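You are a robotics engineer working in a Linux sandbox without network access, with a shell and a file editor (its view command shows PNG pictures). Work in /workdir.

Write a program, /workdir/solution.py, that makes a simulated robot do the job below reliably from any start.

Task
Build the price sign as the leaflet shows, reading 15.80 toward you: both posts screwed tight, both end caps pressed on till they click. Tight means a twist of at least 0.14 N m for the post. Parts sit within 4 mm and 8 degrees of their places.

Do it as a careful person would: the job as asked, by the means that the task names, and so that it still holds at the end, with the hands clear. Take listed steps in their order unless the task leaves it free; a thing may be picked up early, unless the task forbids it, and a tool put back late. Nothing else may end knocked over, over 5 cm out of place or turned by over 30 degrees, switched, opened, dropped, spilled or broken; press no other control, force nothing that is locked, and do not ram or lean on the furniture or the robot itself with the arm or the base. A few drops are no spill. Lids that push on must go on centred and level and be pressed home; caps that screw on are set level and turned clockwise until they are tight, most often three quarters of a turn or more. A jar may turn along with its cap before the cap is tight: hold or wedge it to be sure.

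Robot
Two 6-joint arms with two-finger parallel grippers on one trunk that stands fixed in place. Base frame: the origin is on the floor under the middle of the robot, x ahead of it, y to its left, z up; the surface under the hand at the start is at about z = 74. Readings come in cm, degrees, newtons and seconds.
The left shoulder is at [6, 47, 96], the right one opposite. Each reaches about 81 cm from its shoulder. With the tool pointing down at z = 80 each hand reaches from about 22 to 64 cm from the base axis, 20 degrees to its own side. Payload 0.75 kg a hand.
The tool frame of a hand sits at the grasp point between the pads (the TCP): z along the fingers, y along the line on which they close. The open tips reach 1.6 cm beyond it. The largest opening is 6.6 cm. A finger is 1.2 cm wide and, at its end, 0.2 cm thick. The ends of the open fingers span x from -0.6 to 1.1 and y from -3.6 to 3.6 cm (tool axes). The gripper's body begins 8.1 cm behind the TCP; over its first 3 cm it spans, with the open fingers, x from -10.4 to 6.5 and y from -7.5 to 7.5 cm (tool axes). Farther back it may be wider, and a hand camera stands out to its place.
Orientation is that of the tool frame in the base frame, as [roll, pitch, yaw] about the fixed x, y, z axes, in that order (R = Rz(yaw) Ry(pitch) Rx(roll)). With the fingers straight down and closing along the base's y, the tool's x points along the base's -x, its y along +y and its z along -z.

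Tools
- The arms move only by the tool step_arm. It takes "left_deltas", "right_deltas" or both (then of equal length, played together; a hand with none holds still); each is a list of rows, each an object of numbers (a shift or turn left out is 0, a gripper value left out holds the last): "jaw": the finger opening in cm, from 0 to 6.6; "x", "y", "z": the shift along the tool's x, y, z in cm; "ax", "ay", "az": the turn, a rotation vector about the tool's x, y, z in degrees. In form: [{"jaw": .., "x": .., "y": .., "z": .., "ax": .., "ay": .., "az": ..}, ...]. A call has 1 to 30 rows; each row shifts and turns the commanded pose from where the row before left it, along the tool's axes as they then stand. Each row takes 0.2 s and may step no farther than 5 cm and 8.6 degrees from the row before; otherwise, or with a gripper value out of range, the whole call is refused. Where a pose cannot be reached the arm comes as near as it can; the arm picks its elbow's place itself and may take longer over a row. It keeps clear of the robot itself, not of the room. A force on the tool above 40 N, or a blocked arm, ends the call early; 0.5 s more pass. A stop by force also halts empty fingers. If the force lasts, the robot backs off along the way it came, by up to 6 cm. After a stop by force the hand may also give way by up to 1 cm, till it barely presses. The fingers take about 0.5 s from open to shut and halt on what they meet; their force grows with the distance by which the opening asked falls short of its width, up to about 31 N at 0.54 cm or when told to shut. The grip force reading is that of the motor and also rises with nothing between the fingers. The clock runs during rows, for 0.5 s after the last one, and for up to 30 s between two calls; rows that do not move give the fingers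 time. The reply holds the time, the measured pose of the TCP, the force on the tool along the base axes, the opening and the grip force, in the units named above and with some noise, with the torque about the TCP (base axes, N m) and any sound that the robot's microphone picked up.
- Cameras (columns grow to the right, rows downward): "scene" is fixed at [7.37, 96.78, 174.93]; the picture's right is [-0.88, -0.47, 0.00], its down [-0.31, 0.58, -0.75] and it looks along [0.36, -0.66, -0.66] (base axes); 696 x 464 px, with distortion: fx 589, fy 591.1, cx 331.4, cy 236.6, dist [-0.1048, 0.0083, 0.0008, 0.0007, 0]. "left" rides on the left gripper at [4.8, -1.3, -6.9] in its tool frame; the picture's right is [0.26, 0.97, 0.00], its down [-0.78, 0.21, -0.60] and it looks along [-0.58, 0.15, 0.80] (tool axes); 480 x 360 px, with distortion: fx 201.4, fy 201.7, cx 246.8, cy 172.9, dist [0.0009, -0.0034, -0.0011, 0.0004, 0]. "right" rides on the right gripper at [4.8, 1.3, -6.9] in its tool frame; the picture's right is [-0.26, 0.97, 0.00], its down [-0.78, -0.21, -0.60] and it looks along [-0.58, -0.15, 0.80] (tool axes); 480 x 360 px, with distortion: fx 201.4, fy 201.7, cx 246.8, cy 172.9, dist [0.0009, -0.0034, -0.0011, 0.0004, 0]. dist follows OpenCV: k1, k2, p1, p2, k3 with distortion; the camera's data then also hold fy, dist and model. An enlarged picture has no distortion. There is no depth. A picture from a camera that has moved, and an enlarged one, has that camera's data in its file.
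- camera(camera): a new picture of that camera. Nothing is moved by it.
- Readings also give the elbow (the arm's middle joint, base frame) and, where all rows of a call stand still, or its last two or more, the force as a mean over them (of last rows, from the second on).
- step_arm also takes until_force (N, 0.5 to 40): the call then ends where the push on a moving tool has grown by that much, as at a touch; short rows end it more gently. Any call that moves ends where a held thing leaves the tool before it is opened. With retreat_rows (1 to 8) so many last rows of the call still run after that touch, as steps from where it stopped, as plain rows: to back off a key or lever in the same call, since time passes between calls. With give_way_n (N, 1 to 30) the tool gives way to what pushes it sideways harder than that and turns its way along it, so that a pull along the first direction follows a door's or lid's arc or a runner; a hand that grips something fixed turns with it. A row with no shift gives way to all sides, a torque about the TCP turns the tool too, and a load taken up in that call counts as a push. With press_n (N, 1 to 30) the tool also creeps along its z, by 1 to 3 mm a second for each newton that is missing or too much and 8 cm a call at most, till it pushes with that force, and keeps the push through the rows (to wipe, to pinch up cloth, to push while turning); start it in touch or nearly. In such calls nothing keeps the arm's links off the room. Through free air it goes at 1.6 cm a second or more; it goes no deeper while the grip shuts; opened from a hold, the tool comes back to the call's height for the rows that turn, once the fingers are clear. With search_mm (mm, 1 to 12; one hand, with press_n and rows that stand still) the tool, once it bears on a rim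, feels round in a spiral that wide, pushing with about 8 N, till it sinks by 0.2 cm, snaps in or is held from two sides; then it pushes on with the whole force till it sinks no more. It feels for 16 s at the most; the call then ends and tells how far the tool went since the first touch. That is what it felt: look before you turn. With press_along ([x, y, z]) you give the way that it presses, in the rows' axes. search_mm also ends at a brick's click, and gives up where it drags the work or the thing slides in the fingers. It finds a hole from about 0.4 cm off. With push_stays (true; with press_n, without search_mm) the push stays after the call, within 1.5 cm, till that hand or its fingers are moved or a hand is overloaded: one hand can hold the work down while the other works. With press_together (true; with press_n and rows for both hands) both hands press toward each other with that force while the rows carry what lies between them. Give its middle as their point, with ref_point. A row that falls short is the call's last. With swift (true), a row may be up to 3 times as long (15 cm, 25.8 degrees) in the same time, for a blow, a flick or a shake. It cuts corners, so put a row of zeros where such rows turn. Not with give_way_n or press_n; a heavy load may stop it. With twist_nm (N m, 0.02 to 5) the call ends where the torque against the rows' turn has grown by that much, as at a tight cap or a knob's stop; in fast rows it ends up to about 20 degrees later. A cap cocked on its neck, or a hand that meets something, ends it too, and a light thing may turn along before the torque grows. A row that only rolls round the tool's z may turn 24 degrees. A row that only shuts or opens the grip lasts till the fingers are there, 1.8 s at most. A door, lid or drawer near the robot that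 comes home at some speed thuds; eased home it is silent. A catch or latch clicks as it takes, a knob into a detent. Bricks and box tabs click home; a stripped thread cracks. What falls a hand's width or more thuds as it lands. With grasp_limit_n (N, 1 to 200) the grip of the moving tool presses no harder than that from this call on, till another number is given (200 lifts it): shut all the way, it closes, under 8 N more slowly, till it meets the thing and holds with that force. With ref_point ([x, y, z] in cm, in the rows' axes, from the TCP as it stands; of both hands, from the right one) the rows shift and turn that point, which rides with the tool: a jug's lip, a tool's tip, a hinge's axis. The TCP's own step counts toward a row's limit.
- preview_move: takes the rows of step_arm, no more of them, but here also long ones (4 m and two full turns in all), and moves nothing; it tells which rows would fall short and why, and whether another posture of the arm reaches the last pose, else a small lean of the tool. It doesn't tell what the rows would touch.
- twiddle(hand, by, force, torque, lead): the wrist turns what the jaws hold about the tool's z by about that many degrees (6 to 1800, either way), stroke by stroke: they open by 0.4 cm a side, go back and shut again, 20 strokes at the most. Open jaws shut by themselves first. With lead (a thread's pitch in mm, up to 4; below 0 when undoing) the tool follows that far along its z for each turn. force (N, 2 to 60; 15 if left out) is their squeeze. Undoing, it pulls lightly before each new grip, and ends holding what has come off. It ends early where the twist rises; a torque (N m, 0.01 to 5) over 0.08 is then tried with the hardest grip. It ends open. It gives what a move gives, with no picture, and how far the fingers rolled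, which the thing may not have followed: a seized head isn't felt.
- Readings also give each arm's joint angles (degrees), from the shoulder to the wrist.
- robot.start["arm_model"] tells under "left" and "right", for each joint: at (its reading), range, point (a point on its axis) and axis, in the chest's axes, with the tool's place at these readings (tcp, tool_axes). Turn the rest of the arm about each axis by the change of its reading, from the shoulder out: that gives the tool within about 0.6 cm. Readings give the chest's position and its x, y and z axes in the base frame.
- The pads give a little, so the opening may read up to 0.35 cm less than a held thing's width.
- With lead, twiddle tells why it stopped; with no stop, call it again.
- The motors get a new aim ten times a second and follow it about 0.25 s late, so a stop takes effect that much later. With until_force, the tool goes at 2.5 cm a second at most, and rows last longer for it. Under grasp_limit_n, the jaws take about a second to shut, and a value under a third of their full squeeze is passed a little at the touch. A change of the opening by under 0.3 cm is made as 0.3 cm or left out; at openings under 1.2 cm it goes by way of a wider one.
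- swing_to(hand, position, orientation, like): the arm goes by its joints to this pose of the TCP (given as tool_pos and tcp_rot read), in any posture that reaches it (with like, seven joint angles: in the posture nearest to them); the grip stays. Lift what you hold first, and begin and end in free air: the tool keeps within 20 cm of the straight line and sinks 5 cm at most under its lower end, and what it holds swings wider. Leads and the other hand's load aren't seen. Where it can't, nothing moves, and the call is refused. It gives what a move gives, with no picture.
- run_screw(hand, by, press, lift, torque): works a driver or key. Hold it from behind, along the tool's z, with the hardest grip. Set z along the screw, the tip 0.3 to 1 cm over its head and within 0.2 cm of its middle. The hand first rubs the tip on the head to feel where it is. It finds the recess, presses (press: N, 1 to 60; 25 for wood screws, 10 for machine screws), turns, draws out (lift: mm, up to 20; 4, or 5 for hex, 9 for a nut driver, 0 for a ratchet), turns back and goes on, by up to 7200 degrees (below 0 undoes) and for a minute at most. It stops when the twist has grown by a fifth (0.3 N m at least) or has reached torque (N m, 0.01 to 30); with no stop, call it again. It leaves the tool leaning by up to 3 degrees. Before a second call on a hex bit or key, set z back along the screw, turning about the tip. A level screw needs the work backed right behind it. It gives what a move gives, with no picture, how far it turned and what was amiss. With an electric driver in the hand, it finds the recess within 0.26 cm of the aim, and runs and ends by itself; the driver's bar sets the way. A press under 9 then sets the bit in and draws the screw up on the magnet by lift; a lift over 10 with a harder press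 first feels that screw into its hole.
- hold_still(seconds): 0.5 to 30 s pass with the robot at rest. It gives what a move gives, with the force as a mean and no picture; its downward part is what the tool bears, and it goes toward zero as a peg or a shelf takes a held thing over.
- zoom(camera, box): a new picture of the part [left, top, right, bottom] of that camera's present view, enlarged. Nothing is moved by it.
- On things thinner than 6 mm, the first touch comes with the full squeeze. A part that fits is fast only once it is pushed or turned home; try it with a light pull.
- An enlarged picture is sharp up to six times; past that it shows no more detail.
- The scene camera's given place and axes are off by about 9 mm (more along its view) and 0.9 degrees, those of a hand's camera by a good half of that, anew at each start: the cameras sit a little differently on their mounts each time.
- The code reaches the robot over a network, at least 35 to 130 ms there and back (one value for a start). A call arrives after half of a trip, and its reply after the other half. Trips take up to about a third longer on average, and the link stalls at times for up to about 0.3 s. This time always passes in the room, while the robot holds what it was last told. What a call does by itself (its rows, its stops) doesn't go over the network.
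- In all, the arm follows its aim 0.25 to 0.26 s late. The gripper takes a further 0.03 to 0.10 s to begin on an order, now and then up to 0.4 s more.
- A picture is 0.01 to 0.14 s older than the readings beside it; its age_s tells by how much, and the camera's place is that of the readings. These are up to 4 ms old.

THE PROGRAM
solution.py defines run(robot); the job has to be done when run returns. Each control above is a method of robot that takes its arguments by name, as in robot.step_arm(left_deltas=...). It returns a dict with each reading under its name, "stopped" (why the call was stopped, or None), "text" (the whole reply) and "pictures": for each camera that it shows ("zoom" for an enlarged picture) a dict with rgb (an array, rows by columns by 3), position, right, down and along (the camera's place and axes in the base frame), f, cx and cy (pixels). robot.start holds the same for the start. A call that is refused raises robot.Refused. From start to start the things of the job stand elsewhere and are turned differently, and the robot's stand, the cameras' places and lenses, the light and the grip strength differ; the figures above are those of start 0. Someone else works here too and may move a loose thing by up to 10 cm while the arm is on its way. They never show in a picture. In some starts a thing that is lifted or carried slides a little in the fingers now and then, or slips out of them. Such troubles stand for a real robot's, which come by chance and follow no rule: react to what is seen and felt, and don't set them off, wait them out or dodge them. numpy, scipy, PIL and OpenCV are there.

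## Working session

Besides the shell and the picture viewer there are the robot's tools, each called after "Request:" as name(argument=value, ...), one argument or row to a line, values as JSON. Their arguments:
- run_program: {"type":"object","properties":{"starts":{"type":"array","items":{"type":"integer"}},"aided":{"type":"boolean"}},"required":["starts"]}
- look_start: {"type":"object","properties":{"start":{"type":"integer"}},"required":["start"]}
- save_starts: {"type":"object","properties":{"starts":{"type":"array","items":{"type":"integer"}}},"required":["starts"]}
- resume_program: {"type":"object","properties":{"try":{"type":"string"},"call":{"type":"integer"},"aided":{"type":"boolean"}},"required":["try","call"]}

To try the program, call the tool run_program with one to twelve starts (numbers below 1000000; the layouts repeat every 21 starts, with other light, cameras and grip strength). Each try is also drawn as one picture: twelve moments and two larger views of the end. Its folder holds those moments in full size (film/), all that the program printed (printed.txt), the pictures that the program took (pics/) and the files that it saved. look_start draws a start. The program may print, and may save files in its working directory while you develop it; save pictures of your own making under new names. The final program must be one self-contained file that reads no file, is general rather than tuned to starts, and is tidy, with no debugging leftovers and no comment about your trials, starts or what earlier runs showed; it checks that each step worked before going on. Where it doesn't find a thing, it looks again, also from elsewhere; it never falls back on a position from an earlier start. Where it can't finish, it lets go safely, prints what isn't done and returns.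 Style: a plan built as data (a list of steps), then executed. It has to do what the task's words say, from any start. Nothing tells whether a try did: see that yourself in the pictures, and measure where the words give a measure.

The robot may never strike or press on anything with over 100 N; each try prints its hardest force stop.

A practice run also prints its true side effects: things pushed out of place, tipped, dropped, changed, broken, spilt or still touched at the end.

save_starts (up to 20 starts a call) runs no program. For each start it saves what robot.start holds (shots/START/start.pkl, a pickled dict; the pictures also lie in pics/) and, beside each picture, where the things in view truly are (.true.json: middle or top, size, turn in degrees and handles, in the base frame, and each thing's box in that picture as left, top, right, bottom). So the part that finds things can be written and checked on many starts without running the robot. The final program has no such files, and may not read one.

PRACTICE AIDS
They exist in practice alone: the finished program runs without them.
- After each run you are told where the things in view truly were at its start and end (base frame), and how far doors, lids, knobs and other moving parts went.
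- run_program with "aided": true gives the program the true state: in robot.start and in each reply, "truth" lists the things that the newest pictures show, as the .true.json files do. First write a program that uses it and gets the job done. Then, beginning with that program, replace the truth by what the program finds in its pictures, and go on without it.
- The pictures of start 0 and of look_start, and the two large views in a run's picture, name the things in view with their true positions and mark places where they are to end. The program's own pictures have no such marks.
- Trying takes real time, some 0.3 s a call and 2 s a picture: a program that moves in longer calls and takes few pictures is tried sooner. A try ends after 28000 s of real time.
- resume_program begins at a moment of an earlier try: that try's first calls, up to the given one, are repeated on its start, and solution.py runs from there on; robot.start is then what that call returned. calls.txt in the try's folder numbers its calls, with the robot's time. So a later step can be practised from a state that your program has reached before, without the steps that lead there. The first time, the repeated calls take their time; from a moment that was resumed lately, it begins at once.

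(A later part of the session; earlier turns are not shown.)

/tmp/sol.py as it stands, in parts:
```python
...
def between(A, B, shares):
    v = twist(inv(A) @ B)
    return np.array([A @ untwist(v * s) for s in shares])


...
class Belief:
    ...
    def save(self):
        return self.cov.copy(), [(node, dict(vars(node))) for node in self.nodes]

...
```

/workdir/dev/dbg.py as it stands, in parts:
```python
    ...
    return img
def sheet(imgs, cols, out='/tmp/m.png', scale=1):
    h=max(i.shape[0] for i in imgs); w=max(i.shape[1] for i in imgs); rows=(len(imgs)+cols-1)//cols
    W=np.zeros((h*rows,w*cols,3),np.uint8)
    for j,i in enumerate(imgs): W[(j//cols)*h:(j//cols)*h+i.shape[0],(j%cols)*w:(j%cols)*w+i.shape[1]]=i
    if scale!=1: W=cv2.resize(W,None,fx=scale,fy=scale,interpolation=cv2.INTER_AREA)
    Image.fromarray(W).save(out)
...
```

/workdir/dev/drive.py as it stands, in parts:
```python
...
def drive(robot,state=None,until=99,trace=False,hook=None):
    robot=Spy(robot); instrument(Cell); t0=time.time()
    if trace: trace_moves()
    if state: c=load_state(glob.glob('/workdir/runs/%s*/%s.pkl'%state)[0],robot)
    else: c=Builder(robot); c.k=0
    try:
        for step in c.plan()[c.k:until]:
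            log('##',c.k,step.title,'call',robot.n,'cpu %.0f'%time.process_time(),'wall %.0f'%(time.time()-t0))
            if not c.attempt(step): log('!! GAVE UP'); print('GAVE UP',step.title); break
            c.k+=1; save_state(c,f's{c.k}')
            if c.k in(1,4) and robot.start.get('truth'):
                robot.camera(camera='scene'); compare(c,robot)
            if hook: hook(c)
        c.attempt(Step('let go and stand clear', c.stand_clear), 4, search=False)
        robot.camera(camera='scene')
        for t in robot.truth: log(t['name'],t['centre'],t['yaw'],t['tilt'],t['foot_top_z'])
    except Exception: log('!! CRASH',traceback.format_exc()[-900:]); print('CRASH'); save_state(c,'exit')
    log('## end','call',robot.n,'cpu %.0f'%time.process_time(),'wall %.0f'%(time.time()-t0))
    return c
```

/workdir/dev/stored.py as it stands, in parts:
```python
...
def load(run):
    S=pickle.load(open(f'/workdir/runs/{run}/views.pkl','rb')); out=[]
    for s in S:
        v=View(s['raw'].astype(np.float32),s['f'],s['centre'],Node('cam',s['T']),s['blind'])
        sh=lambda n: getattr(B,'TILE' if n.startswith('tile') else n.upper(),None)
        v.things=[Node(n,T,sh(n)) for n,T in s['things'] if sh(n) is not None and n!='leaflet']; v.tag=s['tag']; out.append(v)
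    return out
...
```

Request:
run_program(
  starts=[249,250,253,273,276,279,281,284,285,288,289,290],
)

```text
start 249: the program ran to its end; ended at 1316 s after 1044 calls; force stops 0; side effects: none; picture: runs/048_start249/film.png
truly, at the start (base frame, cm): sign frame middle [29.2, -12.6, 79.5], turned -98.0 degrees; figure one tile middle [46.5, 36.9, 77.6], turned -90.0 degrees; figure five tile middle [53.5, 47.7, 77.6], turned -90.0 degrees; point tile middle [46.5, 42.3, 77.6], turned -90.0 degrees; figure eight tile middle [46.5, 53.1, 77.6], turned -90.0 degrees; figure zero tile middle [53.5, 53.1, 77.6], turned -90.0 degrees; top rail middle [53.9, -20.4, 75.4], turned -91.0 degrees; offer card middle [59.0, -15.0, 78.1], turned -90.0 degrees; post middle [40.2, 12.8, 75.2], turned -51.0 degrees; post middle [25.4, 3.6, 75.2], turned -117.0 degrees; end cap middle [45.3, 23.3, 75.1], turned -2.0 degrees; end cap middle [47.3, -5.3, 75.1], turned 160.0 degrees; sign base middle [55.0, 15.0, 75.2], turned -90.0 degrees; figure nine tile middle [53.5, 36.9, 77.6], turned -90.0 degrees; figure six tile middle [53.5, 42.3, 77.6], turned -90.0 degrees; figure three tile middle [46.5, 47.7, 77.6], turned -90.0 degrees
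truly, at the end (base frame, cm): sign frame middle [35.1, 3.5, 89.0], turned -89.0 degrees; figure one tile middle [35.1, 9.9, 88.7], turned -89.0 degrees; figure five tile middle [35.1, 5.6, 88.7], turned -89.0 degrees; point tile middle [35.2, 1.4, 88.7], turned -89.0 degrees; figure eight tile middle [35.3, -2.9, 88.7], turned -89.0 degrees; figure zero tile middle [35.4, -7.2, 88.7], turned -89.0 degrees; top rail middle [35.1, 3.6, 93.3], turned -89.0 degrees; offer card middle [35.1, 3.6, 97.1], turned -89.0 degrees; post middle [35.0, 12.6, 80.2], turned -104.0 degrees; post middle [35.3, -5.4, 80.2], turned -36.0 degrees; end cap middle [34.9, 17.1, 94.4], turned -119.0 degrees; end cap middle [35.4, -10.1, 94.4], turned 143.0 degrees; figure three tile middle [46.5, 47.7, 77.6], turned -90.0 degrees; figure six tile middle [53.5, 42.3, 77.6], turned -90.0 degrees; figure nine tile middle [53.5, 36.9, 77.6], turned -90.0 degrees
Trying to draw the base within reach: the base is not where it was
The sign is built.

start 250: the program ran to its end; ended at 1297 s after 1071 calls; force stops 1, the hardest at 40 N; side effects: none; picture: runs/048_start250/film.png
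truly, at the start (base frame, cm): sign frame middle [32.9, -12.3, 79.5], turned -153.0 degrees; figure one tile middle [46.5, 36.9, 77.6], turned -90.0 degrees; figure five tile middle [53.5, 47.7, 77.6], turned -90.0 degrees; point tile middle [46.5, 42.3, 77.6], turned -90.0 degrees; figure eight tile middle [46.5, 53.1, 77.6], turned -90.0 degrees; figure zero tile middle [53.5, 53.1, 77.6], turned -90.0 degrees; top rail middle [50.8, -20.8, 75.4], turned -94.0 degrees; offer card middle [59.0, -15.0, 78.1], turned -90.0 degrees; post middle [34.3, 32.2, 75.2], turned 58.0 degrees; post middle [34.5, 11.2, 75.2], turned 84.0 degrees; end cap middle [42.5, 14.2, 75.1], turned -156.0 degrees; end cap middle [45.3, 7.1, 75.1], turned -118.0 degrees; figure nine tile middle [53.5, 36.9, 77.6], turned -90.0 degrees; figure three tile middle [46.5, 47.7, 77.6], turned -90.0 degrees; figure six tile middle [53.5, 42.3, 77.6], turned -90.0 degrees; sign base middle [55.0, 15.0, 75.2], turned -90.0 degrees
truly, at the end (base frame, cm): sign frame middle [35.6, 3.7, 89.0], turned -92.0 degrees; figure one tile middle [35.8, 10.1, 88.7], turned -92.0 degrees; figure five tile middle [35.6, 5.8, 88.7], turned -92.0 degrees; point tile middle [35.5, 1.5, 88.7], turned -92.0 degrees; figure eight tile middle [35.3, -2.8, 88.7], turned -92.0 degrees; figure zero tile middle [35.1, -7.0, 88.7], turned -92.0 degrees; top rail middle [35.5, 3.7, 93.3], turned -92.0 degrees; offer card middle [35.5, 3.8, 97.1], turned -92.0 degrees; post middle [35.9, 12.6, 80.2], turned -106.0 degrees; post middle [35.2, -5.4, 80.2], turned 95.0 degrees; end cap middle [36.0, 17.3, 94.4], turned 173.0 degrees; end cap middle [35.1, -9.9, 94.4], turned -64.0 degrees
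The sign is built.

start 253: the program ran to its end; ended at 1387 s after 1141 calls; force stops 4, the hardest at 40 N; side effects: none; picture: runs/048_start253/film.png
truly, at the start (base frame, cm): sign frame middle [48.8, -20.1, 79.5], turned -68.0 degrees; figure one tile middle [56.5, 31.9, 77.6], turned -90.0 degrees; figure five tile middle [63.5, 42.7, 77.6], turned -90.0 degrees; point tile middle [56.5, 37.3, 77.6], turned -90.0 degrees; figure eight tile middle [56.5, 48.1, 77.6], turned -90.0 degrees; figure zero tile middle [63.5, 48.1, 77.6], turned -90.0 degrees; top rail middle [60.2, -21.3, 75.4], turned -85.0 degrees; offer card middle [69.0, -20.0, 78.1], turned -90.0 degrees; post middle [46.2, 44.2, 75.2], turned -129.0 degrees; post middle [50.4, 2.4, 75.2], turned -15.0 degrees; end cap middle [48.1, 21.6, 75.1], turned -46.0 degrees; end cap middle [53.8, 16.1, 75.1], turned 63.0 degrees; sign base middle [65.0, 10.0, 75.2], turned -90.0 degrees; figure nine tile middle [63.5, 31.9, 77.6], turned -90.0 degrees; figure three tile middle [56.5, 42.7, 77.6], turned -90.0 degrees
truly, at the end (base frame, cm): sign frame middle [36.3, 5.2, 89.0], turned -87.0 degrees; figure one tile middle [36.0, 11.6, 88.7], turned -87.0 degrees; figure five tile middle [36.2, 7.3, 88.7], turned -87.0 degrees; point tile middle [36.4, 3.0, 88.7], turned -88.0 degrees; figure eight tile middle [36.6, -1.3, 88.7], turned -88.0 degrees; figure zero tile middle [36.8, -5.5, 88.7], turned -88.0 degrees; top rail middle [36.3, 5.2, 93.3], turned -87.0 degrees; offer card middle [36.3, 5.3, 97.1], turned -87.0 degrees; post middle [35.8, 14.1, 80.2], turned 142.0 degrees; post middle [36.7, -3.8, 80.2], turned 117.0 degrees; end cap middle [35.7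, 18.8, 94.4], turned 71.0 degrees; end cap middle [36.9, -8.4, 94.4], turned -80.0 degrees
Trying to lay the left post ready: the left post is not where it was
The sign is built.

start 273: the program ran to its end; ended at 1449 s after 1099 calls; force stops 0; side effects: none; picture: runs/048_start273/film.png
truly, at the start (base frame, cm): sign frame middle [49.7, -29.2, 79.5], turned -86.0 degrees; figure one tile middle [51.5, 26.9, 77.6], turned -90.0 degrees; figure five tile middle [58.5, 37.7, 77.6], turned -90.0 degrees; point tile middle [51.5, 32.3, 77.6], turned -90.0 degrees; figure eight tile middle [51.5, 43.1, 77.6], turned -90.0 degrees; figure zero tile middle [58.5, 43.1, 77.6], turned -90.0 degrees; top rail middle [57.0, -29.0, 75.4], turned -96.0 degrees; offer card middle [64.0, -25.0, 78.1], turned -90.0 degrees; post middle [44.1, 11.6, 75.2], turned -101.0 degrees; post middle [69.8, -22.9, 75.2], turned -74.0 degrees; end cap middle [38.6, 8.8, 75.1], turned -174.0 degrees; end cap middle [40.0, -13.2, 75.1], turned 108.0 degrees
truly, at the end (base frame, cm): sign frame middle [35.5, 4.0, 89.0], turned -93.0 degrees; figure one tile middle [36.0, 10.4, 88.7], turned -93.0 degrees; figure five tile middle [35.7, 6.2, 88.7], turned -93.0 degrees; point tile middle [35.5, 1.8, 88.7], turned -93.0 degrees; figure eight tile middle [35.2, -2.5, 88.7], turned -93.0 degrees; figure zero tile middle [35.0, -6.8, 88.7], turned -93.0 degrees; top rail middle [35.6, 4.0, 93.3], turned -93.0 degrees; offer card middle [35.6, 4.1, 97.1], turned -93.0 degrees; post middle [36.1, 12.9, 80.2], turned -108.0 degrees; post middle [35.1, -5.0, 80.2], turned 116.0 degrees; end cap middle [36.3, 17.6, 94.4], turned 167.0 degrees; end cap middle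 [34.8, -9.6, 94.4], turned -133.0 degrees
The sign is built.

start 276: the program ran to its end; ended at 1390 s after 1138 calls; force stops 2, the hardest at 40 N; side effects: none; picture: runs/048_start276/film.png
truly, at the start (base frame, cm): sign frame middle [35.6, -25.6, 79.5], turned 89.0 degrees; figure one tile middle [51.5, 16.9, 77.6], turned -90.0 degrees; figure five tile middle [58.5, 27.7, 77.6], turned -90.0 degrees; point tile middle [51.5, 22.3, 77.6], turned -90.0 degrees; figure eight tile middle [51.5, 33.1, 77.6], turned -90.0 degrees; figure zero tile middle [58.5, 33.1, 77.6], turned -90.0 degrees; top rail middle [53.1, -37.5, 75.4], turned 101.0 degrees; offer card middle [64.0, -35.0, 78.1], turned -90.0 degrees; post middle [38.7, 10.0, 75.2], turned 97.0 degrees; post middle [70.9, -19.4, 75.2], turned 44.0 degrees; end cap middle [46.4, 12.8, 75.1], turned -104.0 degrees; end cap middle [50.2, -5.5, 75.1], turned 53.0 degrees; figure nine tile middle [58.5, 16.9, 77.6], turned -90.0 degrees; sign base middle [60.0, -5.0, 75.2], turned -90.0 degrees; figure three tile middle [51.5, 27.7, 77.6], turned -90.0 degrees; figure six tile middle [58.5, 22.3, 77.6], turned -90.0 degrees
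truly, at the end (base frame, cm): sign frame middle [36.2, 2.9, 89.0], turned -88.0 degrees; figure one tile middle [36.0, 9.3, 88.7], turned -88.0 degrees; figure five tile middle [36.1, 5.0, 88.7], turned -88.0 degrees; point tile middle [36.3, 0.7, 88.7], turned -88.0 degrees; figure eight tile middle [36.4, -3.6, 88.7], turned -88.0 degrees; figure zero tile middle [36.6, -7.9, 88.7], turned -88.0 degrees; top rail middle [36.2, 2.9, 93.3], turned 92.0 degrees; offer card middle [36.2, 2.9, 97.1], turned -88.0 degrees; post middle [35.9, 11.9, 80.2], turned -177.0 degrees; post middle [36.5, -6.1, 80.2], turned -73.0 degrees; end cap middle [35.7, 16.5, 94.4], turned 140.0 degrees; end cap middle [36.6, -10.7, 94.4], turned 96.0 degrees
The sign is built.

start 279: the program ran to its end; ended at 1571 s after 1242 calls; force stops 1, the hardest at 40 N; side effects: none; picture: runs/048_start279/film.png
truly, at the start (base frame, cm): sign frame middle [36.2, -11.3, 79.5], turned -63.0 degrees; figure one tile middle [56.5, 31.9, 77.6], turned -90.0 degrees; figure five tile middle [63.5, 42.7, 77.6], turned -90.0 degrees; point tile middle [56.5, 37.3, 77.6], turned -90.0 degrees; figure eight tile middle [56.5, 48.1, 77.6], turned -90.0 degrees; figure zero tile middle [63.5, 48.1, 77.6], turned -90.0 degrees; top rail middle [54.5, -20.3, 75.4], turned -73.0 degrees; offer card middle [69.0, -20.0, 78.1], turned -90.0 degrees; post middle [41.7, 24.6, 75.2], turned -158.0 degrees; post middle [53.9, 6.7, 75.2], turned 122.0 degrees; end cap middle [49.6, 21.3, 75.1], turned -98.0 degrees; end cap middle [42.2, 9.3, 75.1], turned -180.0 degrees; figure nine tile middle [63.5, 31.9, 77.6], turned -90.0 degrees; figure three tile middle [56.5,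 42.7, 77.6], turned -90.0 degrees; figure six tile middle [63.5, 37.3, 77.6], turned -90.0 degrees; sign base middle [65.0, 10.0, 75.2], turned -90.0 degrees
truly, at the end (base frame, cm): sign frame middle [38.1, 5.8, 89.0], turned -86.0 degrees; figure one tile middle [37.7, 12.3, 88.7], turned -87.0 degrees; figure five tile middle [37.9, 7.9, 88.7], turned -86.0 degrees; point tile middle [38.2, 3.6, 88.7], turned -86.0 degrees; figure eight tile middle [38.5, -0.6, 88.7], turned -86.0 degrees; figure zero tile middle [38.8, -4.9, 88.7], turned -86.0 degrees; top rail middle [38.1, 5.7, 93.3], turned 94.0 degrees; offer card middle [38.1, 5.8, 97.1], turned -86.0 degrees; post middle [37.5, 14.8, 80.2], turned -86.0 degrees; post middle [38.7, -3.2, 80.2], turned 82.0 degrees; end cap middle [37.2, 19.4, 94.4], turned -113.0 degrees; end cap middle [39.0, -7.8, 94.4], turned -135.0 degrees; figure three tile middle [56.5, 42.7, 77.6], turned -90.0 degrees
The sign is built.

start 281: the program ran to its end; ended at 1522 s after 1227 calls; force stops 1, the hardest at 40 N; side effects: none; picture: runs/048_start281/film.png
truly, at the start (base frame, cm): sign frame middle [54.6, -23.4, 79.5], turned -84.0 degrees; figure one tile middle [56.5, 31.9, 77.6], turned -90.0 degrees; figure five tile middle [63.5, 42.7, 77.6], turned -90.0 degrees; point tile middle [56.5, 37.3, 77.6], turned -90.0 degrees; figure eight tile middle [56.5, 48.1, 77.6], turned -90.0 degrees; figure zero tile middle [63.5, 48.1, 77.6], turned -90.0 degrees; top rail middle [62.6, -25.1, 75.4], turned -92.0 degrees; offer card middle [69.0, -20.0, 78.1], turned -90.0 degrees; post middle [47.2, 38.6, 75.2], turned -149.0 degrees; post middle [44.4, -11.3, 75.2], turned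 47.0 degrees; end cap middle [50.2, 14.1, 75.1], turned 15.0 degrees; end cap middle [56.6, 4.3, 75.1], turned -163.0 degrees; sign base middle [65.0, 10.0, 75.2], turned -90.0 degrees; figure nine tile middle [63.5, 31.9, 77.6], turned -90.0 degrees; figure three tile middle [56.5, 42.7, 77.6], turned -90.0 degrees
truly, at the end (base frame, cm): sign frame middle [35.7, 3.9, 89.0], turned -94.0 degrees; figure one tile middle [36.2, 10.2, 88.7], turned -94.0 degrees; figure five tile middle [35.9, 6.0, 88.7], turned -94.0 degrees; point tile middle [35.6, 1.7, 88.7], turned -94.0 degrees; figure eight tile middle [35.3, -2.5, 88.7], turned -94.0 degrees; figure zero tile middle [35.0, -6.8, 88.7], turned -94.0 degrees; top rail middle [35.7, 3.9, 93.3], turned -94.0 degrees; offer card middle [35.7, 4.0, 97.1], turned -94.0 degrees; post middle [36.3, 12.8, 80.2], turned -169.0 degrees; post middle [35.1, -5.2, 80.2], turned 100.0 degrees; end cap middle [36.6, 17.4, 94.4], turned -16.0 degrees; end cap middle [34.8, -9.7, 94.4], turned -9.0 degrees
Trying to lay the right post ready: the right post is not where it was
The sign is built.

start 284: the program ran to its end; ended at 1669 s after 1339 calls; force stops 8, the hardest at 40 N; side effects: none; picture: runs/048_start284/film.png
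truly, at the start (base frame, cm): sign frame middle [56.6, -16.2, 79.5], turned -90.0 degrees; figure one tile middle [56.5, 31.9, 77.6], turned -90.0 degrees; figure five tile middle [63.5, 42.7, 77.6], turned -90.0 degrees; point tile middle [56.5, 37.3, 77.6], turned -90.0 degrees; figure eight tile middle [56.5, 48.1, 77.6], turned -90.0 degrees; figure zero tile middle [63.5, 48.1, 77.6], turned -90.0 degrees; top rail middle [61.3, -25.1, 75.4], turned -89.0 degrees; offer card middle [69.0, -20.0, 78.1], turned -90.0 degrees; post middle [68.6, 32.2, 75.2], turned 82.0 degrees; post middle [38.0, -17.1, 75.2], turned -71.0 degrees; end cap middle [47.6, 24.2, 75.1], turned -43.0 degrees; end cap middle [44.5, 2.5, 75.1], turned -168.0 degrees; figure nine tile middle [63.5, 31.9, 77.6], turned -90.0 degrees; sign base middle [65.0, 10.0, 75.2], turned -90.0 degrees
truly, at the end (base frame, cm): sign frame middle [35.4, 4.1, 89.0], turned -87.0 degrees; figure one tile middle [35.1, 10.6, 88.7], turned -87.0 degrees; figure five tile middle [35.3, 6.3, 88.7], turned -87.0 degrees; point tile middle [35.5, 2.0, 88.7], turned -86.0 degrees; figure eight tile middle [35.8, -2.3, 88.7], turned -87.0 degrees; figure zero tile middle [36.0, -6.6, 88.7], turned -87.0 degrees; top rail middle [30.9, -4.5, 76.8], turned -36.0 degrees; offer card middle [35.4, 4.1, 95.6], turned -86.0 degrees; post middle [34.9, 13.1, 80.2], turned 176.0 degrees; post middle [35.9, -4.9, 80.2], turned -42.0 degrees; end cap middle [34.7, 17.7, 94.4], turned -158.0 degrees; end cap middle [36.1, -9.4, 94.4], turned -57.0 degrees
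Trying to lay the left post ready: the left arm was stopped: stopped in row 1 (left hand): the force on the tool passed its limit at 40 N (the readings are from after the stop); the commanded pose is now the measured one
Trying to screw the left post tight: the left post does not go into its place
Trying to check the finished sign: the rail is not seen in its place
Trying to check the finished sign: the rail is not seen in its place
Trying to check the finished sign: the rail is not seen in its place
Trying to check the finished sign: the rail is not seen in its place
Trying to check the finished sign: the rail is not seen in its place
Trying to check the finished sign: the rail is not seen in its place
Trying to check the finished sign: the rail is not seen in its place
Not done: check the finished sign

start 285: the program ran to its end; ended at 1345 s after 1147 calls; force stops 3, the hardest at 46 N; side effects: none; picture: runs/048_start285/film.png
truly, at the start (base frame, cm): sign frame middle [52.3, -22.7, 79.5], turned -90.0 degrees; figure one tile middle [56.5, 31.9, 77.6], turned -90.0 degrees; figure five tile middle [63.5, 42.7, 77.6], turned -90.0 degrees; point tile middle [56.5, 37.3, 77.6], turned -90.0 degrees; figure eight tile middle [56.5, 48.1, 77.6], turned -90.0 degrees; figure zero tile middle [63.5, 48.1, 77.6], turned -90.0 degrees; top rail middle [60.9, -20.8, 75.4], turned -76.0 degrees; offer card middle [69.0, -20.0, 78.1], turned -90.0 degrees; post middle [55.5, 11.1, 75.2], turned -113.0 degrees; post middle [41.0, -1.1, 75.2], turned -127.0 degrees; end cap middle [38.9, 34.3, 75.1], turned -50.0 degrees; end cap middle [47.3, -21.9, 75.1], turned -80.0 degrees
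truly, at the end (base frame, cm): sign frame middle [34.2, 4.2, 89.0], turned -86.0 degrees; figure one tile middle [33.8, 10.6, 88.7], turned -86.0 degrees; figure five tile middle [34.1, 6.3, 88.7], turned -86.0 degrees; point tile middle [34.4, 2.1, 88.7], turned -86.0 degrees; figure eight tile middle [34.7, -2.3, 88.7], turned -86.0 degrees; figure zero tile middle [35.0, -6.5, 88.7], turned -86.0 degrees; top rail middle [34.2, 4.3, 93.3], turned 94.0 degrees; offer card middle [34.2, 4.3, 97.1], turned -86.0 degrees; post middle [33.6, 13.1, 80.2], turned -72.0 degrees; post middle [34.9, -4.8, 80.2], turned 5.0 degrees; end cap middle [33.3, 17.8, 94.4], turned -159.0 degrees; end cap middle [35.2, -9.4, 94.4], turned -51.0 degrees; figure three tile middle [56.5, 42.7, 77.6], turned -90.0 degrees
The sign is built.

start 288: the program ran to its end; ended at 1567 s after 1211 calls; force stops 1, the hardest at 40 N; side effects: none; picture: runs/048_start288/film.png
truly, at the start (base frame, cm): sign frame middle [38.1, -23.9, 79.5], turned -103.0 degrees; figure one tile middle [46.5, 31.9, 77.6], turned -90.0 degrees; figure five tile middle [53.5, 42.7, 77.6], turned -90.0 degrees; point tile middle [46.5, 37.3, 77.6], turned -90.0 degrees; figure eight tile middle [46.5, 48.1, 77.6], turned -90.0 degrees; figure zero tile middle [53.5, 48.1, 77.6], turned -90.0 degrees; top rail middle [46.8, -20.6, 75.4], turned -92.0 degrees; offer card middle [59.0, -20.0, 78.1], turned -90.0 degrees; post middle [69.8, 12.6, 75.2], turned 42.0 degrees; post middle [35.1, 5.6, 75.2], turned 10.0 degrees; end cap middle [40.4, 18.8, 75.1], turned 157.0 degrees; end cap middle [36.7, 10.9, 75.1], turned -16.0 degrees; figure nine tile middle [53.5, 31.9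, 77.6], turned -90.0 degrees; figure six tile middle [53.5, 37.3, 77.6], turned -90.0 degrees; figure three tile middle [46.5, 42.7, 77.6], turned -90.0 degrees; sign base middle [55.0, 10.0, 75.2], turned -90.0 degrees
truly, at the end (base frame, cm): sign frame middle [34.7, 3.2, 89.0], turned -89.0 degrees; figure one tile middle [34.5, 9.7, 88.7], turned -89.0 degrees; figure five tile middle [34.6, 5.4, 88.7], turned -89.0 degrees; point tile middle [34.7, 1.0, 88.7], turned -89.0 degrees; figure eight tile middle [34.8, -3.2, 88.7], turned -89.0 degrees; figure zero tile middle [34.9, -7.5, 88.7], turned -89.0 degrees; top rail middle [34.7, 3.2, 93.3], turned -89.0 degrees; offer card middle [34.7, 3.2, 97.1], turned -89.0 degrees; post middle [34.4, 12.2, 80.2], turned -97.0 degrees; post middle [34.9, -5.8, 80.2], turned 172.0 degrees; end cap middle [34.4, 16.8, 94.4], turned -57.0 degrees; end cap middle [34.9, -10.4, 94.4], turned 74.0 degrees; figure three tile middle [46.5, 42.7, 77.6], turned -90.0 degrees; figure six tile middle [53.5, 37.3, 77.6], turned -90.0 degrees
Trying to lay the left post ready: the left post cannot be brought there as it is held
Trying to screw the right post tight: the right post does not go into its place
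The sign is built.

start 289: the program ran to its end; ended at 1540 s after 1154 calls; force stops 0; side effects: none; picture: runs/048_start289/film.png
truly, at the start (base frame, cm): sign frame middle [34.9, -25.9, 79.5], turned 159.0 degrees; figure one tile middle [51.5, 16.9, 77.6], turned -90.0 degrees; figure five tile middle [58.5, 27.7, 77.6], turned -90.0 degrees; point tile middle [51.5, 22.3, 77.6], turned -90.0 degrees; figure eight tile middle [51.5, 33.1, 77.6], turned -90.0 degrees; figure zero tile middle [58.5, 33.1, 77.6], turned -90.0 degrees; top rail middle [57.8, -43.0, 75.4], turned 87.0 degrees; offer card middle [64.0, -35.0, 78.1], turned -90.0 degrees; post middle [59.1, 11.6, 75.2], turned 176.0 degrees; post middle [42.3, -1.0, 75.2], turned -120.0 degrees; end cap middle [69.9, 12.5, 75.1], turned 81.0 degrees; end cap middle [46.7, -15.2, 75.1], turned -7.0 degrees; figure three tile middle [51.5, 27.7, 77.6], turned -90.0 degrees; figure nine tile middle [58.5, 16.9, 77.6], turned -90.0 degrees; figure six tile middle [58.5, 22.3, 77.6], turned -90.0 degrees; sign base middle [60.0, -5.0, 75.2], turned -90.0 degrees
truly, at the end (base frame, cm): sign frame middle [35.9, 3.5, 89.0], turned -89.0 degrees; figure one tile middle [35.9, 9.9, 88.7], turned -89.0 degrees; figure five tile middle [35.9, 5.6, 88.7], turned -89.0 degrees; point tile middle [36.0, 1.4, 88.7], turned -89.0 degrees; figure eight tile middle [36.0, -3.0, 88.7], turned -89.0 degrees; figure zero tile middle [36.0, -7.2, 88.7], turned -89.0 degrees; top rail middle [36.0, 3.5, 93.3], turned 91.0 degrees; offer card middle [36.0, 3.6, 97.1], turned -89.0 degrees; post middle [35.8, 12.5, 80.2], turned 120.0 degrees; post middle [36.0, -5.5, 80.2],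 turned -62.0 degrees; end cap middle [35.7, 17.1, 94.4], turned -91.0 degrees; end cap middle [36.1, -10.1, 94.4], turned 18.0 degrees
Trying to draw the base within reach: the base is not where it was
The sign is built.

start 290: the program ran to its end; ended at 1370 s after 1171 calls; force stops 0; side effects: none; picture: runs/048_start290/film.png
truly, at the start (base frame, cm): sign frame middle [42.1, -25.5, 79.5], turned -64.0 degrees; figure one tile middle [51.5, 26.9, 77.6], turned -90.0 degrees; figure five tile middle [58.5, 37.7, 77.6], turned -90.0 degrees; point tile middle [51.5, 32.3, 77.6], turned -90.0 degrees; figure eight tile middle [51.5, 43.1, 77.6], turned -90.0 degrees; figure zero tile middle [58.5, 43.1, 77.6], turned -90.0 degrees; top rail middle [57.0, -34.2, 75.4], turned -97.0 degrees; offer card middle [64.0, -25.0, 78.1], turned -90.0 degrees; post middle [65.2, 39.3, 75.3], turned -60.0 degrees; post middle [39.6, 0.5, 75.2], turned 37.0 degrees; end cap middle [44.3, 22.4, 75.1], turned 56.0 degrees; end cap middle [48.8, -8.7, 75.1], turned 60.0 degrees; sign base middle [60.0, 5.0, 75.2], turned -90.0 degrees
truly, at the end (base frame, cm): sign frame middle [36.5, 3.8, 89.0], turned -93.0 degrees; figure one tile middle [36.9, 10.2, 88.7], turned -93.0 degrees; figure five tile middle [36.7, 5.9, 88.7], turned -92.0 degrees; point tile middle [36.5, 1.6, 88.7], turned -93.0 degrees; figure eight tile middle [36.2, -2.7, 88.7], turned -92.0 degrees; figure zero tile middle [36.0, -7.0, 88.7], turned -93.0 degrees; top rail middle [36.5, 3.8, 93.3], turned -93.0 degrees; offer card middle [36.5, 3.8, 97.1], turned -93.0 degrees; post middle [37.0, 12.7, 80.2], turned -93.0 degrees; post middle [36.1, -5.3, 80.2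], turned -51.0 degrees; end cap middle [37.2, 17.3, 94.4], turned -53.0 degrees; end cap middle [35.9, -9.8, 94.4], turned 78.0 degrees
The sign is built.
```

```bash
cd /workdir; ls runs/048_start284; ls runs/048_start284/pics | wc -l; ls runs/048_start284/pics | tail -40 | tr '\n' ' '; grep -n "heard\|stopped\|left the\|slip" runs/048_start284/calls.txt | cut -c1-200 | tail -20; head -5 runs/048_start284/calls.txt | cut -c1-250
```

```text
calls.txt
film
film.png
pics
printed.txt
solution.py
622
932_zoom.json 932_zoom.png 946_zoom.json 946_zoom.png 949_zoom.json 949_zoom.png 952_zoom.json 952_zoom.png 954_zoom.json 954_zoom.png 960_zoom.json 960_zoom.png 963_zoom.json 963_zoom.png 965_zoom.json 965_zoom.png 966_zoom.json 966_zoom.png 967_zoom.json 967_zoom.png 968_zoom.json 968_zoom.png 976_zoom.json 976_zoom.png 979_zoom.json 979_zoom.png 984_zoom.json 984_zoom.png 986_zoom.json 986_zoom.png 991_zoom.json 991_zoom.png 994_zoom.json 994_zoom.png 996_zoom.json 996_zoom.png 997_zoom.json 997_zoom.png 998_zoom.json 998_zoom.png 1 0.9 s swing_to
2 1.7 s swing_to
3 1.8 s preview_move
4 6.4 s step_arm
5 6.5 s preview_move
```

View /workdir/runs/048_start284/film.png

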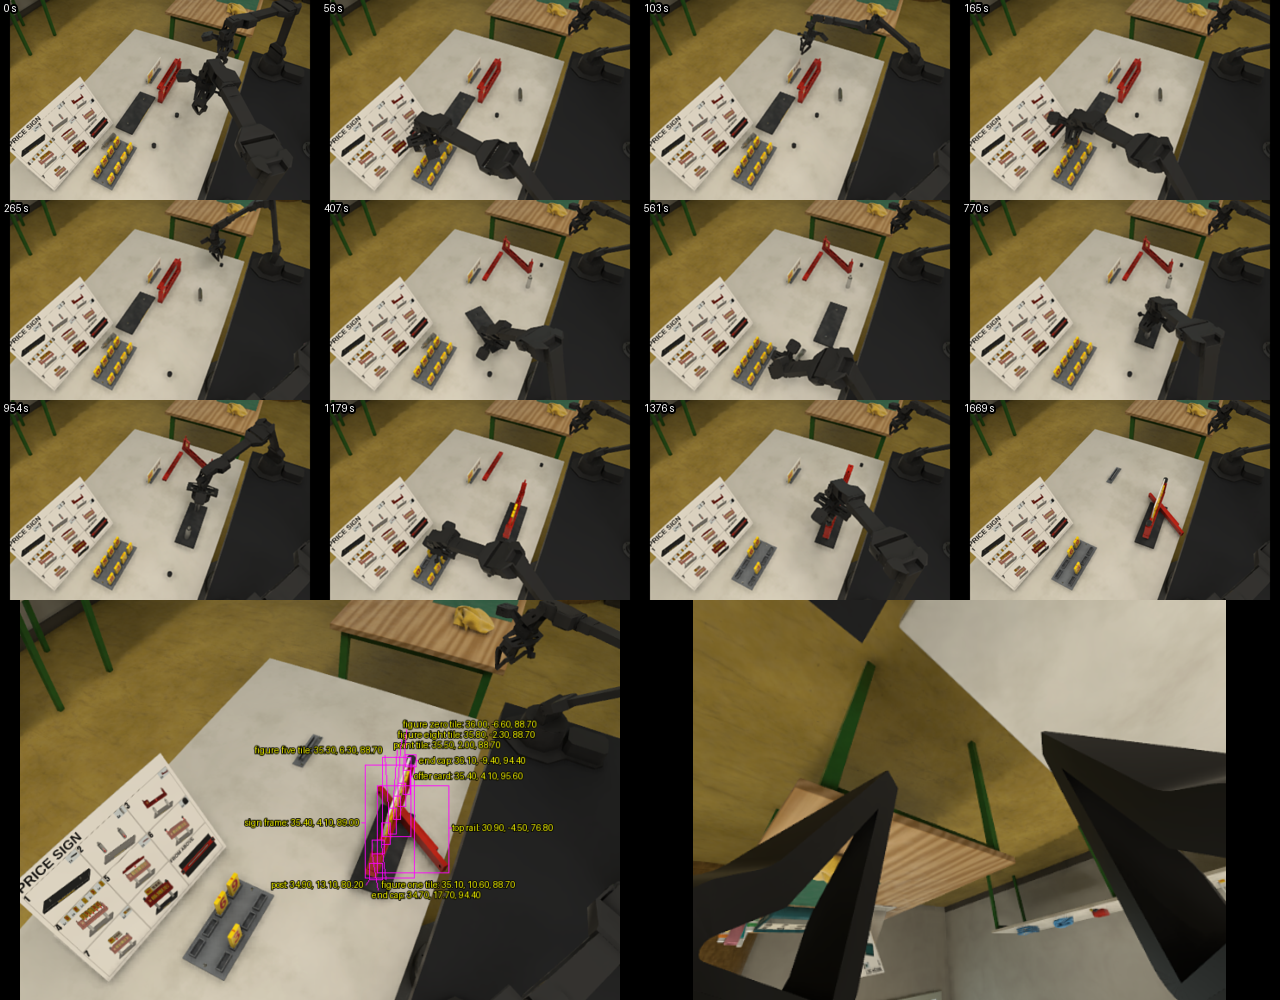

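```bash
cd /workdir/runs/048_start284; awk '$2>1325 && $2<1440' calls.txt | awk '{printf "%s:%s:%s ", $1,$2,substr($4,1,4)}'; echo; ls pics/*.png | sed 's/.*\///' | sort -n | awk -F_ '$1>1080 && $1<1220{printf "%s ", $1}'; cat pics/1150_zoom.json 2>/dev/null | head -c 600
```

```text
1075:1325.2:step 1076:1326.0:step 1077:1327.0:step 1078:1327.9:swin 1079:1327.9:zoom 1080:1329.3:step 1081:1331.1:step 1082:1331.2:zoom 1083:1332.0:prev 1084:1337.2:step 1085:1337.2:prev 1086:1341.0:step 1087:1341.1:zoom 1088:1342.6:step 1089:1342.7:zoom 1090:1344.1:step 1091:1345.1:step 1092:1346.1:step 1093:1347.7:step 1094:1347.7:zoom 1095:1347.9:prev 1096:1352.3:step 1097:1352.4:zoom 1098:1353.9:step 1099:1354.0:zoom 1100:1354.7:zoom 1101:1354.9:zoom 1102:1355.8:step 1103:1355.9:zoom 1104:1357.0:step 1105:1357.8:step 1106:1358.6:step 1107:1359.3:step 1108:1360.2:step 1109:1361.0:step 1110:1361.8:step 1111:1362.6:step 1112:1363.4:step 1113:1364.2:swin 1114:1364.3:zoom 1115:1365.7:step 1116:1367.5:step 1117:1367.6:zoom 1118:1369.0:step 1119:1370.5:step 1120:1370.6:zoom 1121:1371.9:step 1122:1372.7:step 1123:1373.5:step 1124:1374.2:step 1125:1375.0:step 1126:1375.8:step 1127:1376.6:step 1128:1377.4:swin 1129:1379.2:step 1130:1379.6:prev 1131:1384.2:step 1132:1384.2:prev 1133:1387.0:step 1134:1387.1:zoom 1135:1388.7:step 1136:1388.8:zoom 1137:1390.2:step 1138:1391.0:step 1139:1392.0:step 1140:1393.6:step 1141:1393.7:zoom 1142:1393.8:prev 1143:1398.6:step 1144:1398.7:zoom 1145:1400.4:step 1146:1400.7:zoom 1147:1401.9:zoom 1148:1402.2:zoom 1149:1403.3:step 1150:1404.1:step 1151:1404.2:zoom 1152:1405.5:step 1153:1406.2:step 1154:1407.2:step 1155:1408.0:step 1156:1408.8:step 1157:1409.6:step 1158:1410.4:step 1159:1411.2:step 1160:1411.9:step 1161:1412.7:step 1162:1413.5:step 1163:1414.3:swin 1164:1414.4:zoom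 1165:1415.8:step 1166:1417.5:step 1167:1417.6:zoom 1168:1419.4:step 1169:1420.8:step 1170:1420.8:zoom 1171:1422.2:step 1172:1423.0:step 1173:1423.8:step 1174:1424.5:step 1175:1425.3:step 1176:1426.2:step 1177:1427.0:step 1178:1427.8:step 1179:1428.6:step 1180:1429.4:step 1181:1430.3:step 1182:1431.0:step 1183:1431.8:step 1184:1432.7:swin 1185:1434.5:step 1186:1434.6:prev 1187:1438.0:step 1188:1438.1:zoom 1189:1439.5:step 1190:1439.6:zoom 
1081 1084 1101 1104 1109 1111 1117 1120 1122 1123 1124 1127 1139 1142 1147 1149 1154 1157 1159 1160 1161 1163 1174 1177 1180 1195 1197 1202 1205 1207 1208 1209 1212 
```

```bash
cd /workdir/runs/048_start284; ls pics/*.png | wc -l;  ls pics/*.png | sed 's/.*\///' | sort -n | tail -75 | tr '\n' ' '; grep -c zoom calls.txt; cat pics/1120_zoom.json | head -c 700; ls film
```

```text
311
1079_zoom.png 1080_zoom.png 1081_zoom.png 1084_zoom.png 1101_zoom.png 1104_zoom.png 1109_zoom.png 1111_zoom.png 1117_zoom.png 1120_zoom.png 1122_zoom.png 1123_zoom.png 1124_zoom.png 1127_zoom.png 1139_zoom.png 1142_zoom.png 1147_zoom.png 1149_zoom.png 1154_zoom.png 1157_zoom.png 1159_zoom.png 1160_zoom.png 1161_zoom.png 1163_zoom.png 1174_zoom.png 1177_zoom.png 1180_zoom.png 1195_zoom.png 1197_zoom.png 1202_zoom.png 1205_zoom.png 1207_zoom.png 1208_zoom.png 1209_zoom.png 1212_zoom.png 1225_zoom.png 1228_zoom.png 1231_zoom.png 1249_zoom.png 1251_zoom.png 1285_zoom.png 1288_zoom.png 1290_zoom.png 1291_zoom.png 1292_zoom.png 1295_zoom.png 1304_zoom.png 1307_zoom.png 1310_zoom.png 1313_zoom.png 1318_zoom.png 1320_zoom.png 1322_zoom.png 1328_zoom.png 1331_zoom.png 1333_zoom.png 1338_zoom.png 1341_zoom.png 1343_zoom.png 1345_zoom.png 1350_zoom.png 1353_zoom.png 1358_zoom.png 1360_zoom.png 1365_zoom.png 1368_zoom.png 1370_zoom.png 1376_zoom.png 1379_zoom.png 1384_zoom.png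 1386_zoom.png 1391_zoom.png 1394_zoom.png 1399_zoom.png 1401_zoom.png 308
{"position": [36.22, 4.59, 105.24], "right": [0.9807, -0.1724, -0.0928], "down": [-0.1542, -0.972, 0.1769], "along": [-0.1207, -0.1592, -0.9799], "f": 197.0, "cx": 247.5, "cy": 170.9, "age_s": 0.077}00_0s.png
01_56s.png
02_103s.png
03_165s.png
04_265s.png
05_407s.png
06_561s.png
07_770s.png
08_954s.png
09_1179s.png
10_1376s.png
11_1669s.png
```

```bash
cd /workdir; cat > dev/between.py <<'E'
"""python3 dev/between.py RUN t0 t1 [cols scale]: the program's pictures between two robot times"""
import sys,glob,os,numpy as np,cv2
from PIL import Image
d=glob.glob('/workdir/runs/%s*'%sys.argv[1])[0]; t0,t1=map(float,sys.argv[2:4]); cols=int(sys.argv[4]) if len(sys.argv)>4 else 4; k=float(sys.argv[5]) if len(sys.argv)>5 else 0.75
calls=[l.split() for l in open(d+'/calls.txt') if l.split()[3]=='zoom']
pics=sorted(glob.glob(d+'/pics/*_zoom.png'),key=lambda f:int(os.path.basename(f).split('_')[0]))
assert len(calls)==len(pics),(len(calls),len(pics))
ims=[]
for c,f in zip(calls,pics):
    if t0<=float(c[1])<=t1:
        im=np.array(Image.open(f).convert('RGB')); im=cv2.resize(im,(int(480*k),int(360*k)),interpolation=cv2.INTER_AREA); cv2.putText(im,'%s %ss'%(c[0],c[1]),(3,14),0,0.45,(0,255,0),1); ims.append(im)
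h,w=ims[0].shape[:2]; rows=-(-len(ims)//cols); W=np.zeros((h*rows,w*cols,3),np.uint8)
for j,i in enumerate(ims): W[j//cols*h:j//cols*h+h,j%cols*w:j%cols*w+w]=i
if os.path.exists('/tmp/m.png'): os.remove('/tmp/m.png')
Image.fromarray(W).save('/tmp/m.png')
E
python3 dev/between.py 048_start284 1340 1420
```

```text
(no output)
```

View /tmp/m.png

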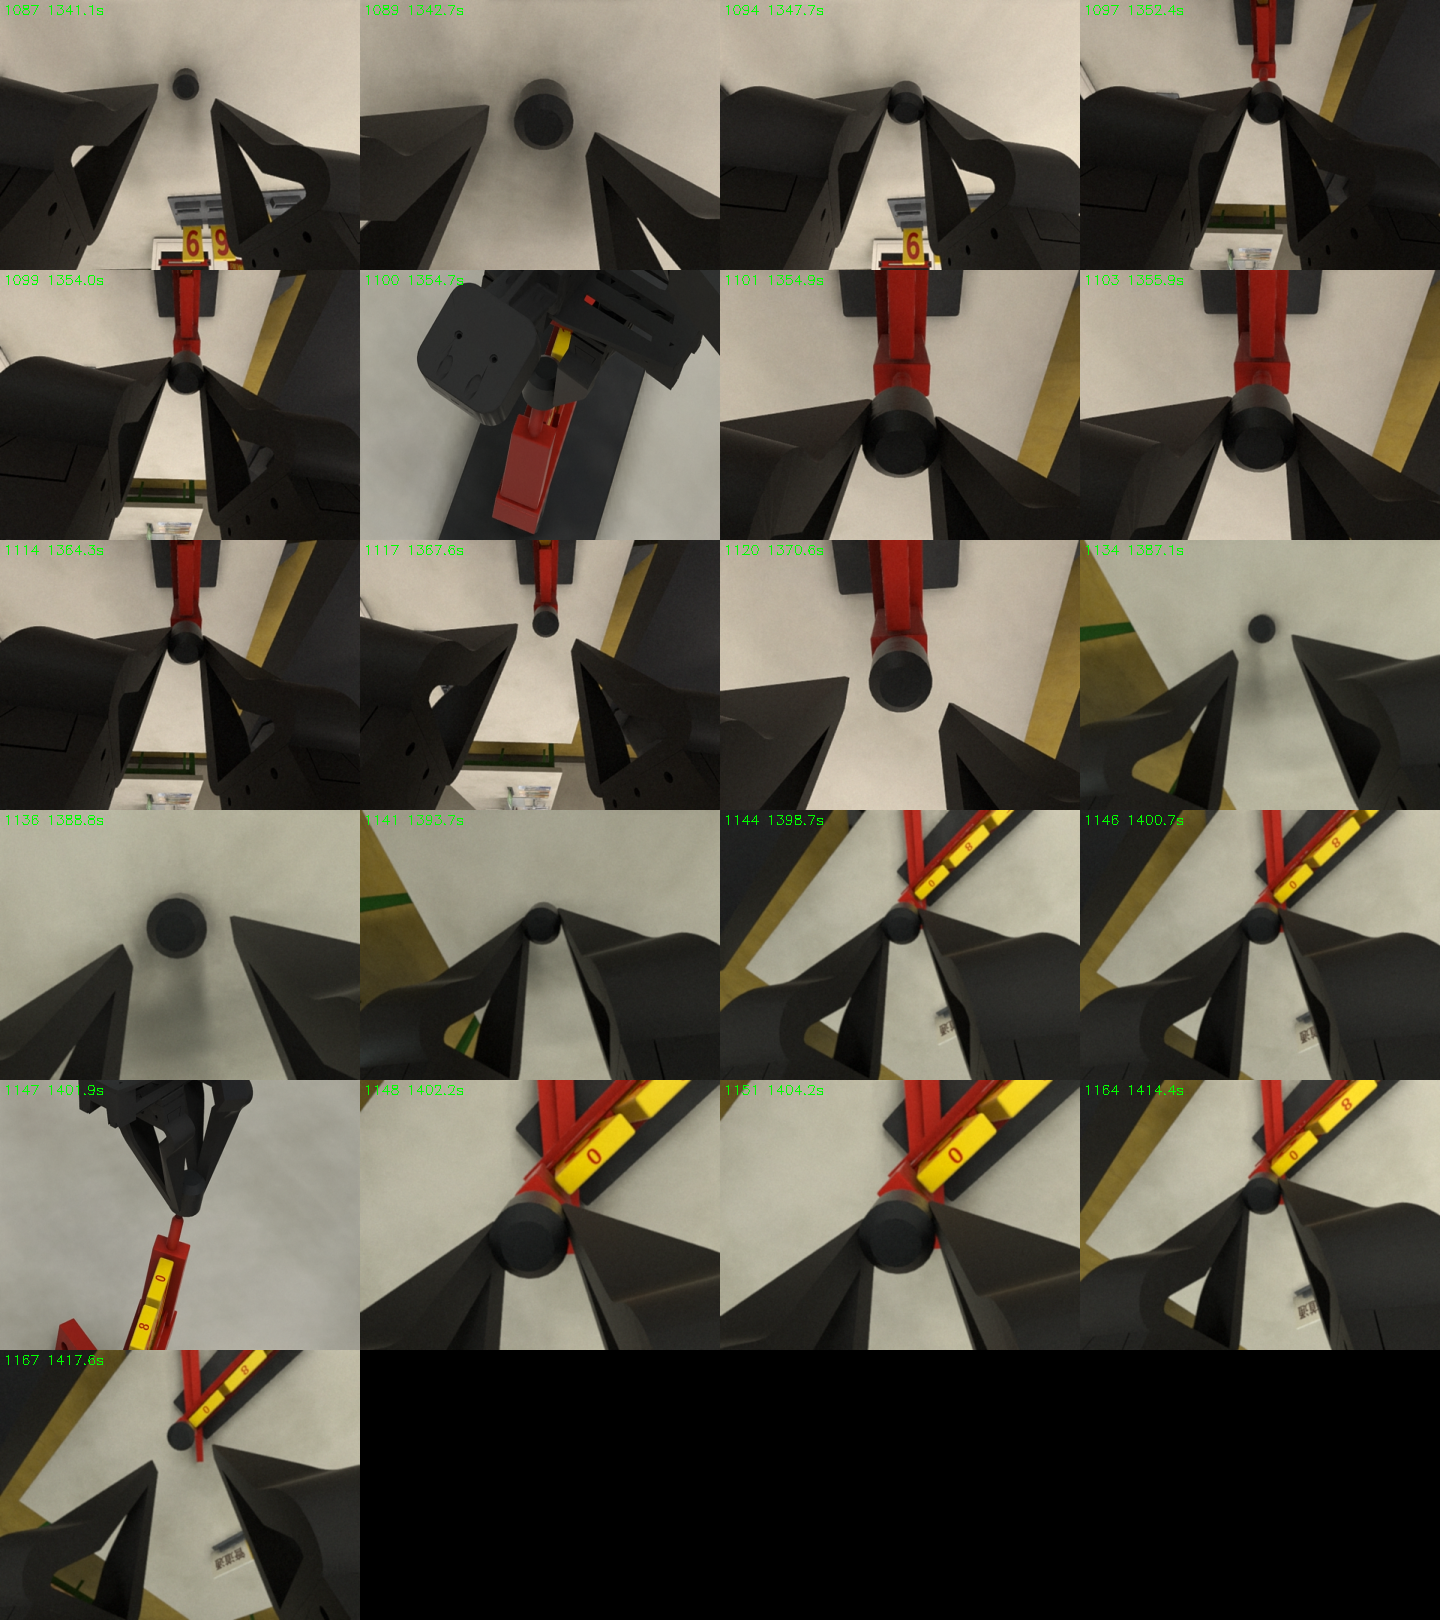

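```bash
cd /workdir; python3 dev/between.py 048_start284 1290 1332 4 0.7
```

```text
(no output)
```

View /tmp/m.png

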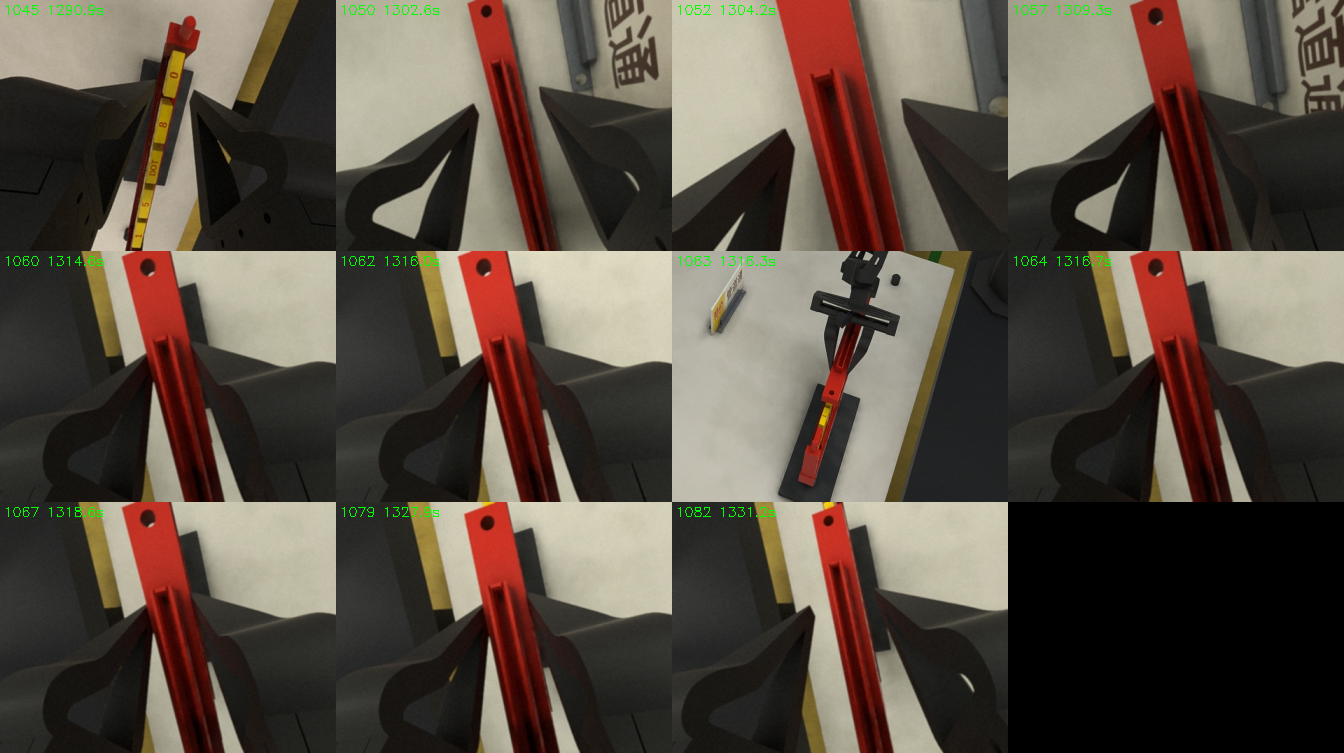

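```bash
cd /workdir; python3 - <<'E'
import glob,os,json,numpy as np
d='runs/048_start284'
calls=[l.split() for l in open(d+'/calls.txt') if l.split()[3]=='zoom']
pics=sorted(glob.glob(d+'/pics/*_zoom.png'),key=lambda f:int(os.path.basename(f).split('_')[0]))
m={int(c[0]):f for c,f in zip(calls,pics)}
j=json.load(open(m[1050][:-3]+'json')); print(j)
for name,(u,v),z in (('hole',((487-336)/.7,11/.7),75.4),('pocket end',((498-336)/.7,60/.7),76.8),('stand bolt',((581-336)/.7,80/.7),74.5)):
    dvec=np.array(j['right'])*(u-j['cx'])/j['f']+np.array(j['down'])*(v-j['cy'])/j['f']+j['along']; p=np.array(j['position']); print(name,p+dvec*(z-p[2])/dvec[2])
E
python3 dev/between.py 048_start284 0 135 6 0.5
```

```text
{'position': [62.72, -26.7, 86.52], 'right': [0.9701, -0.2084, -0.1241], 'down': [-0.1829, -0.9646, 0.19], 'along': [-0.1594, -0.1616, -0.974], 'f': 197.0, 'cx': 247.5, 'cy': 170.9, 'age_s': 0.085}
hole [ 60.9885359  -20.33334535  75.4       ]
pocket end [ 61.23832591 -24.16778445  76.8       ]
stand bolt [ 67.09522395 -26.62108118  74.5       ]
```

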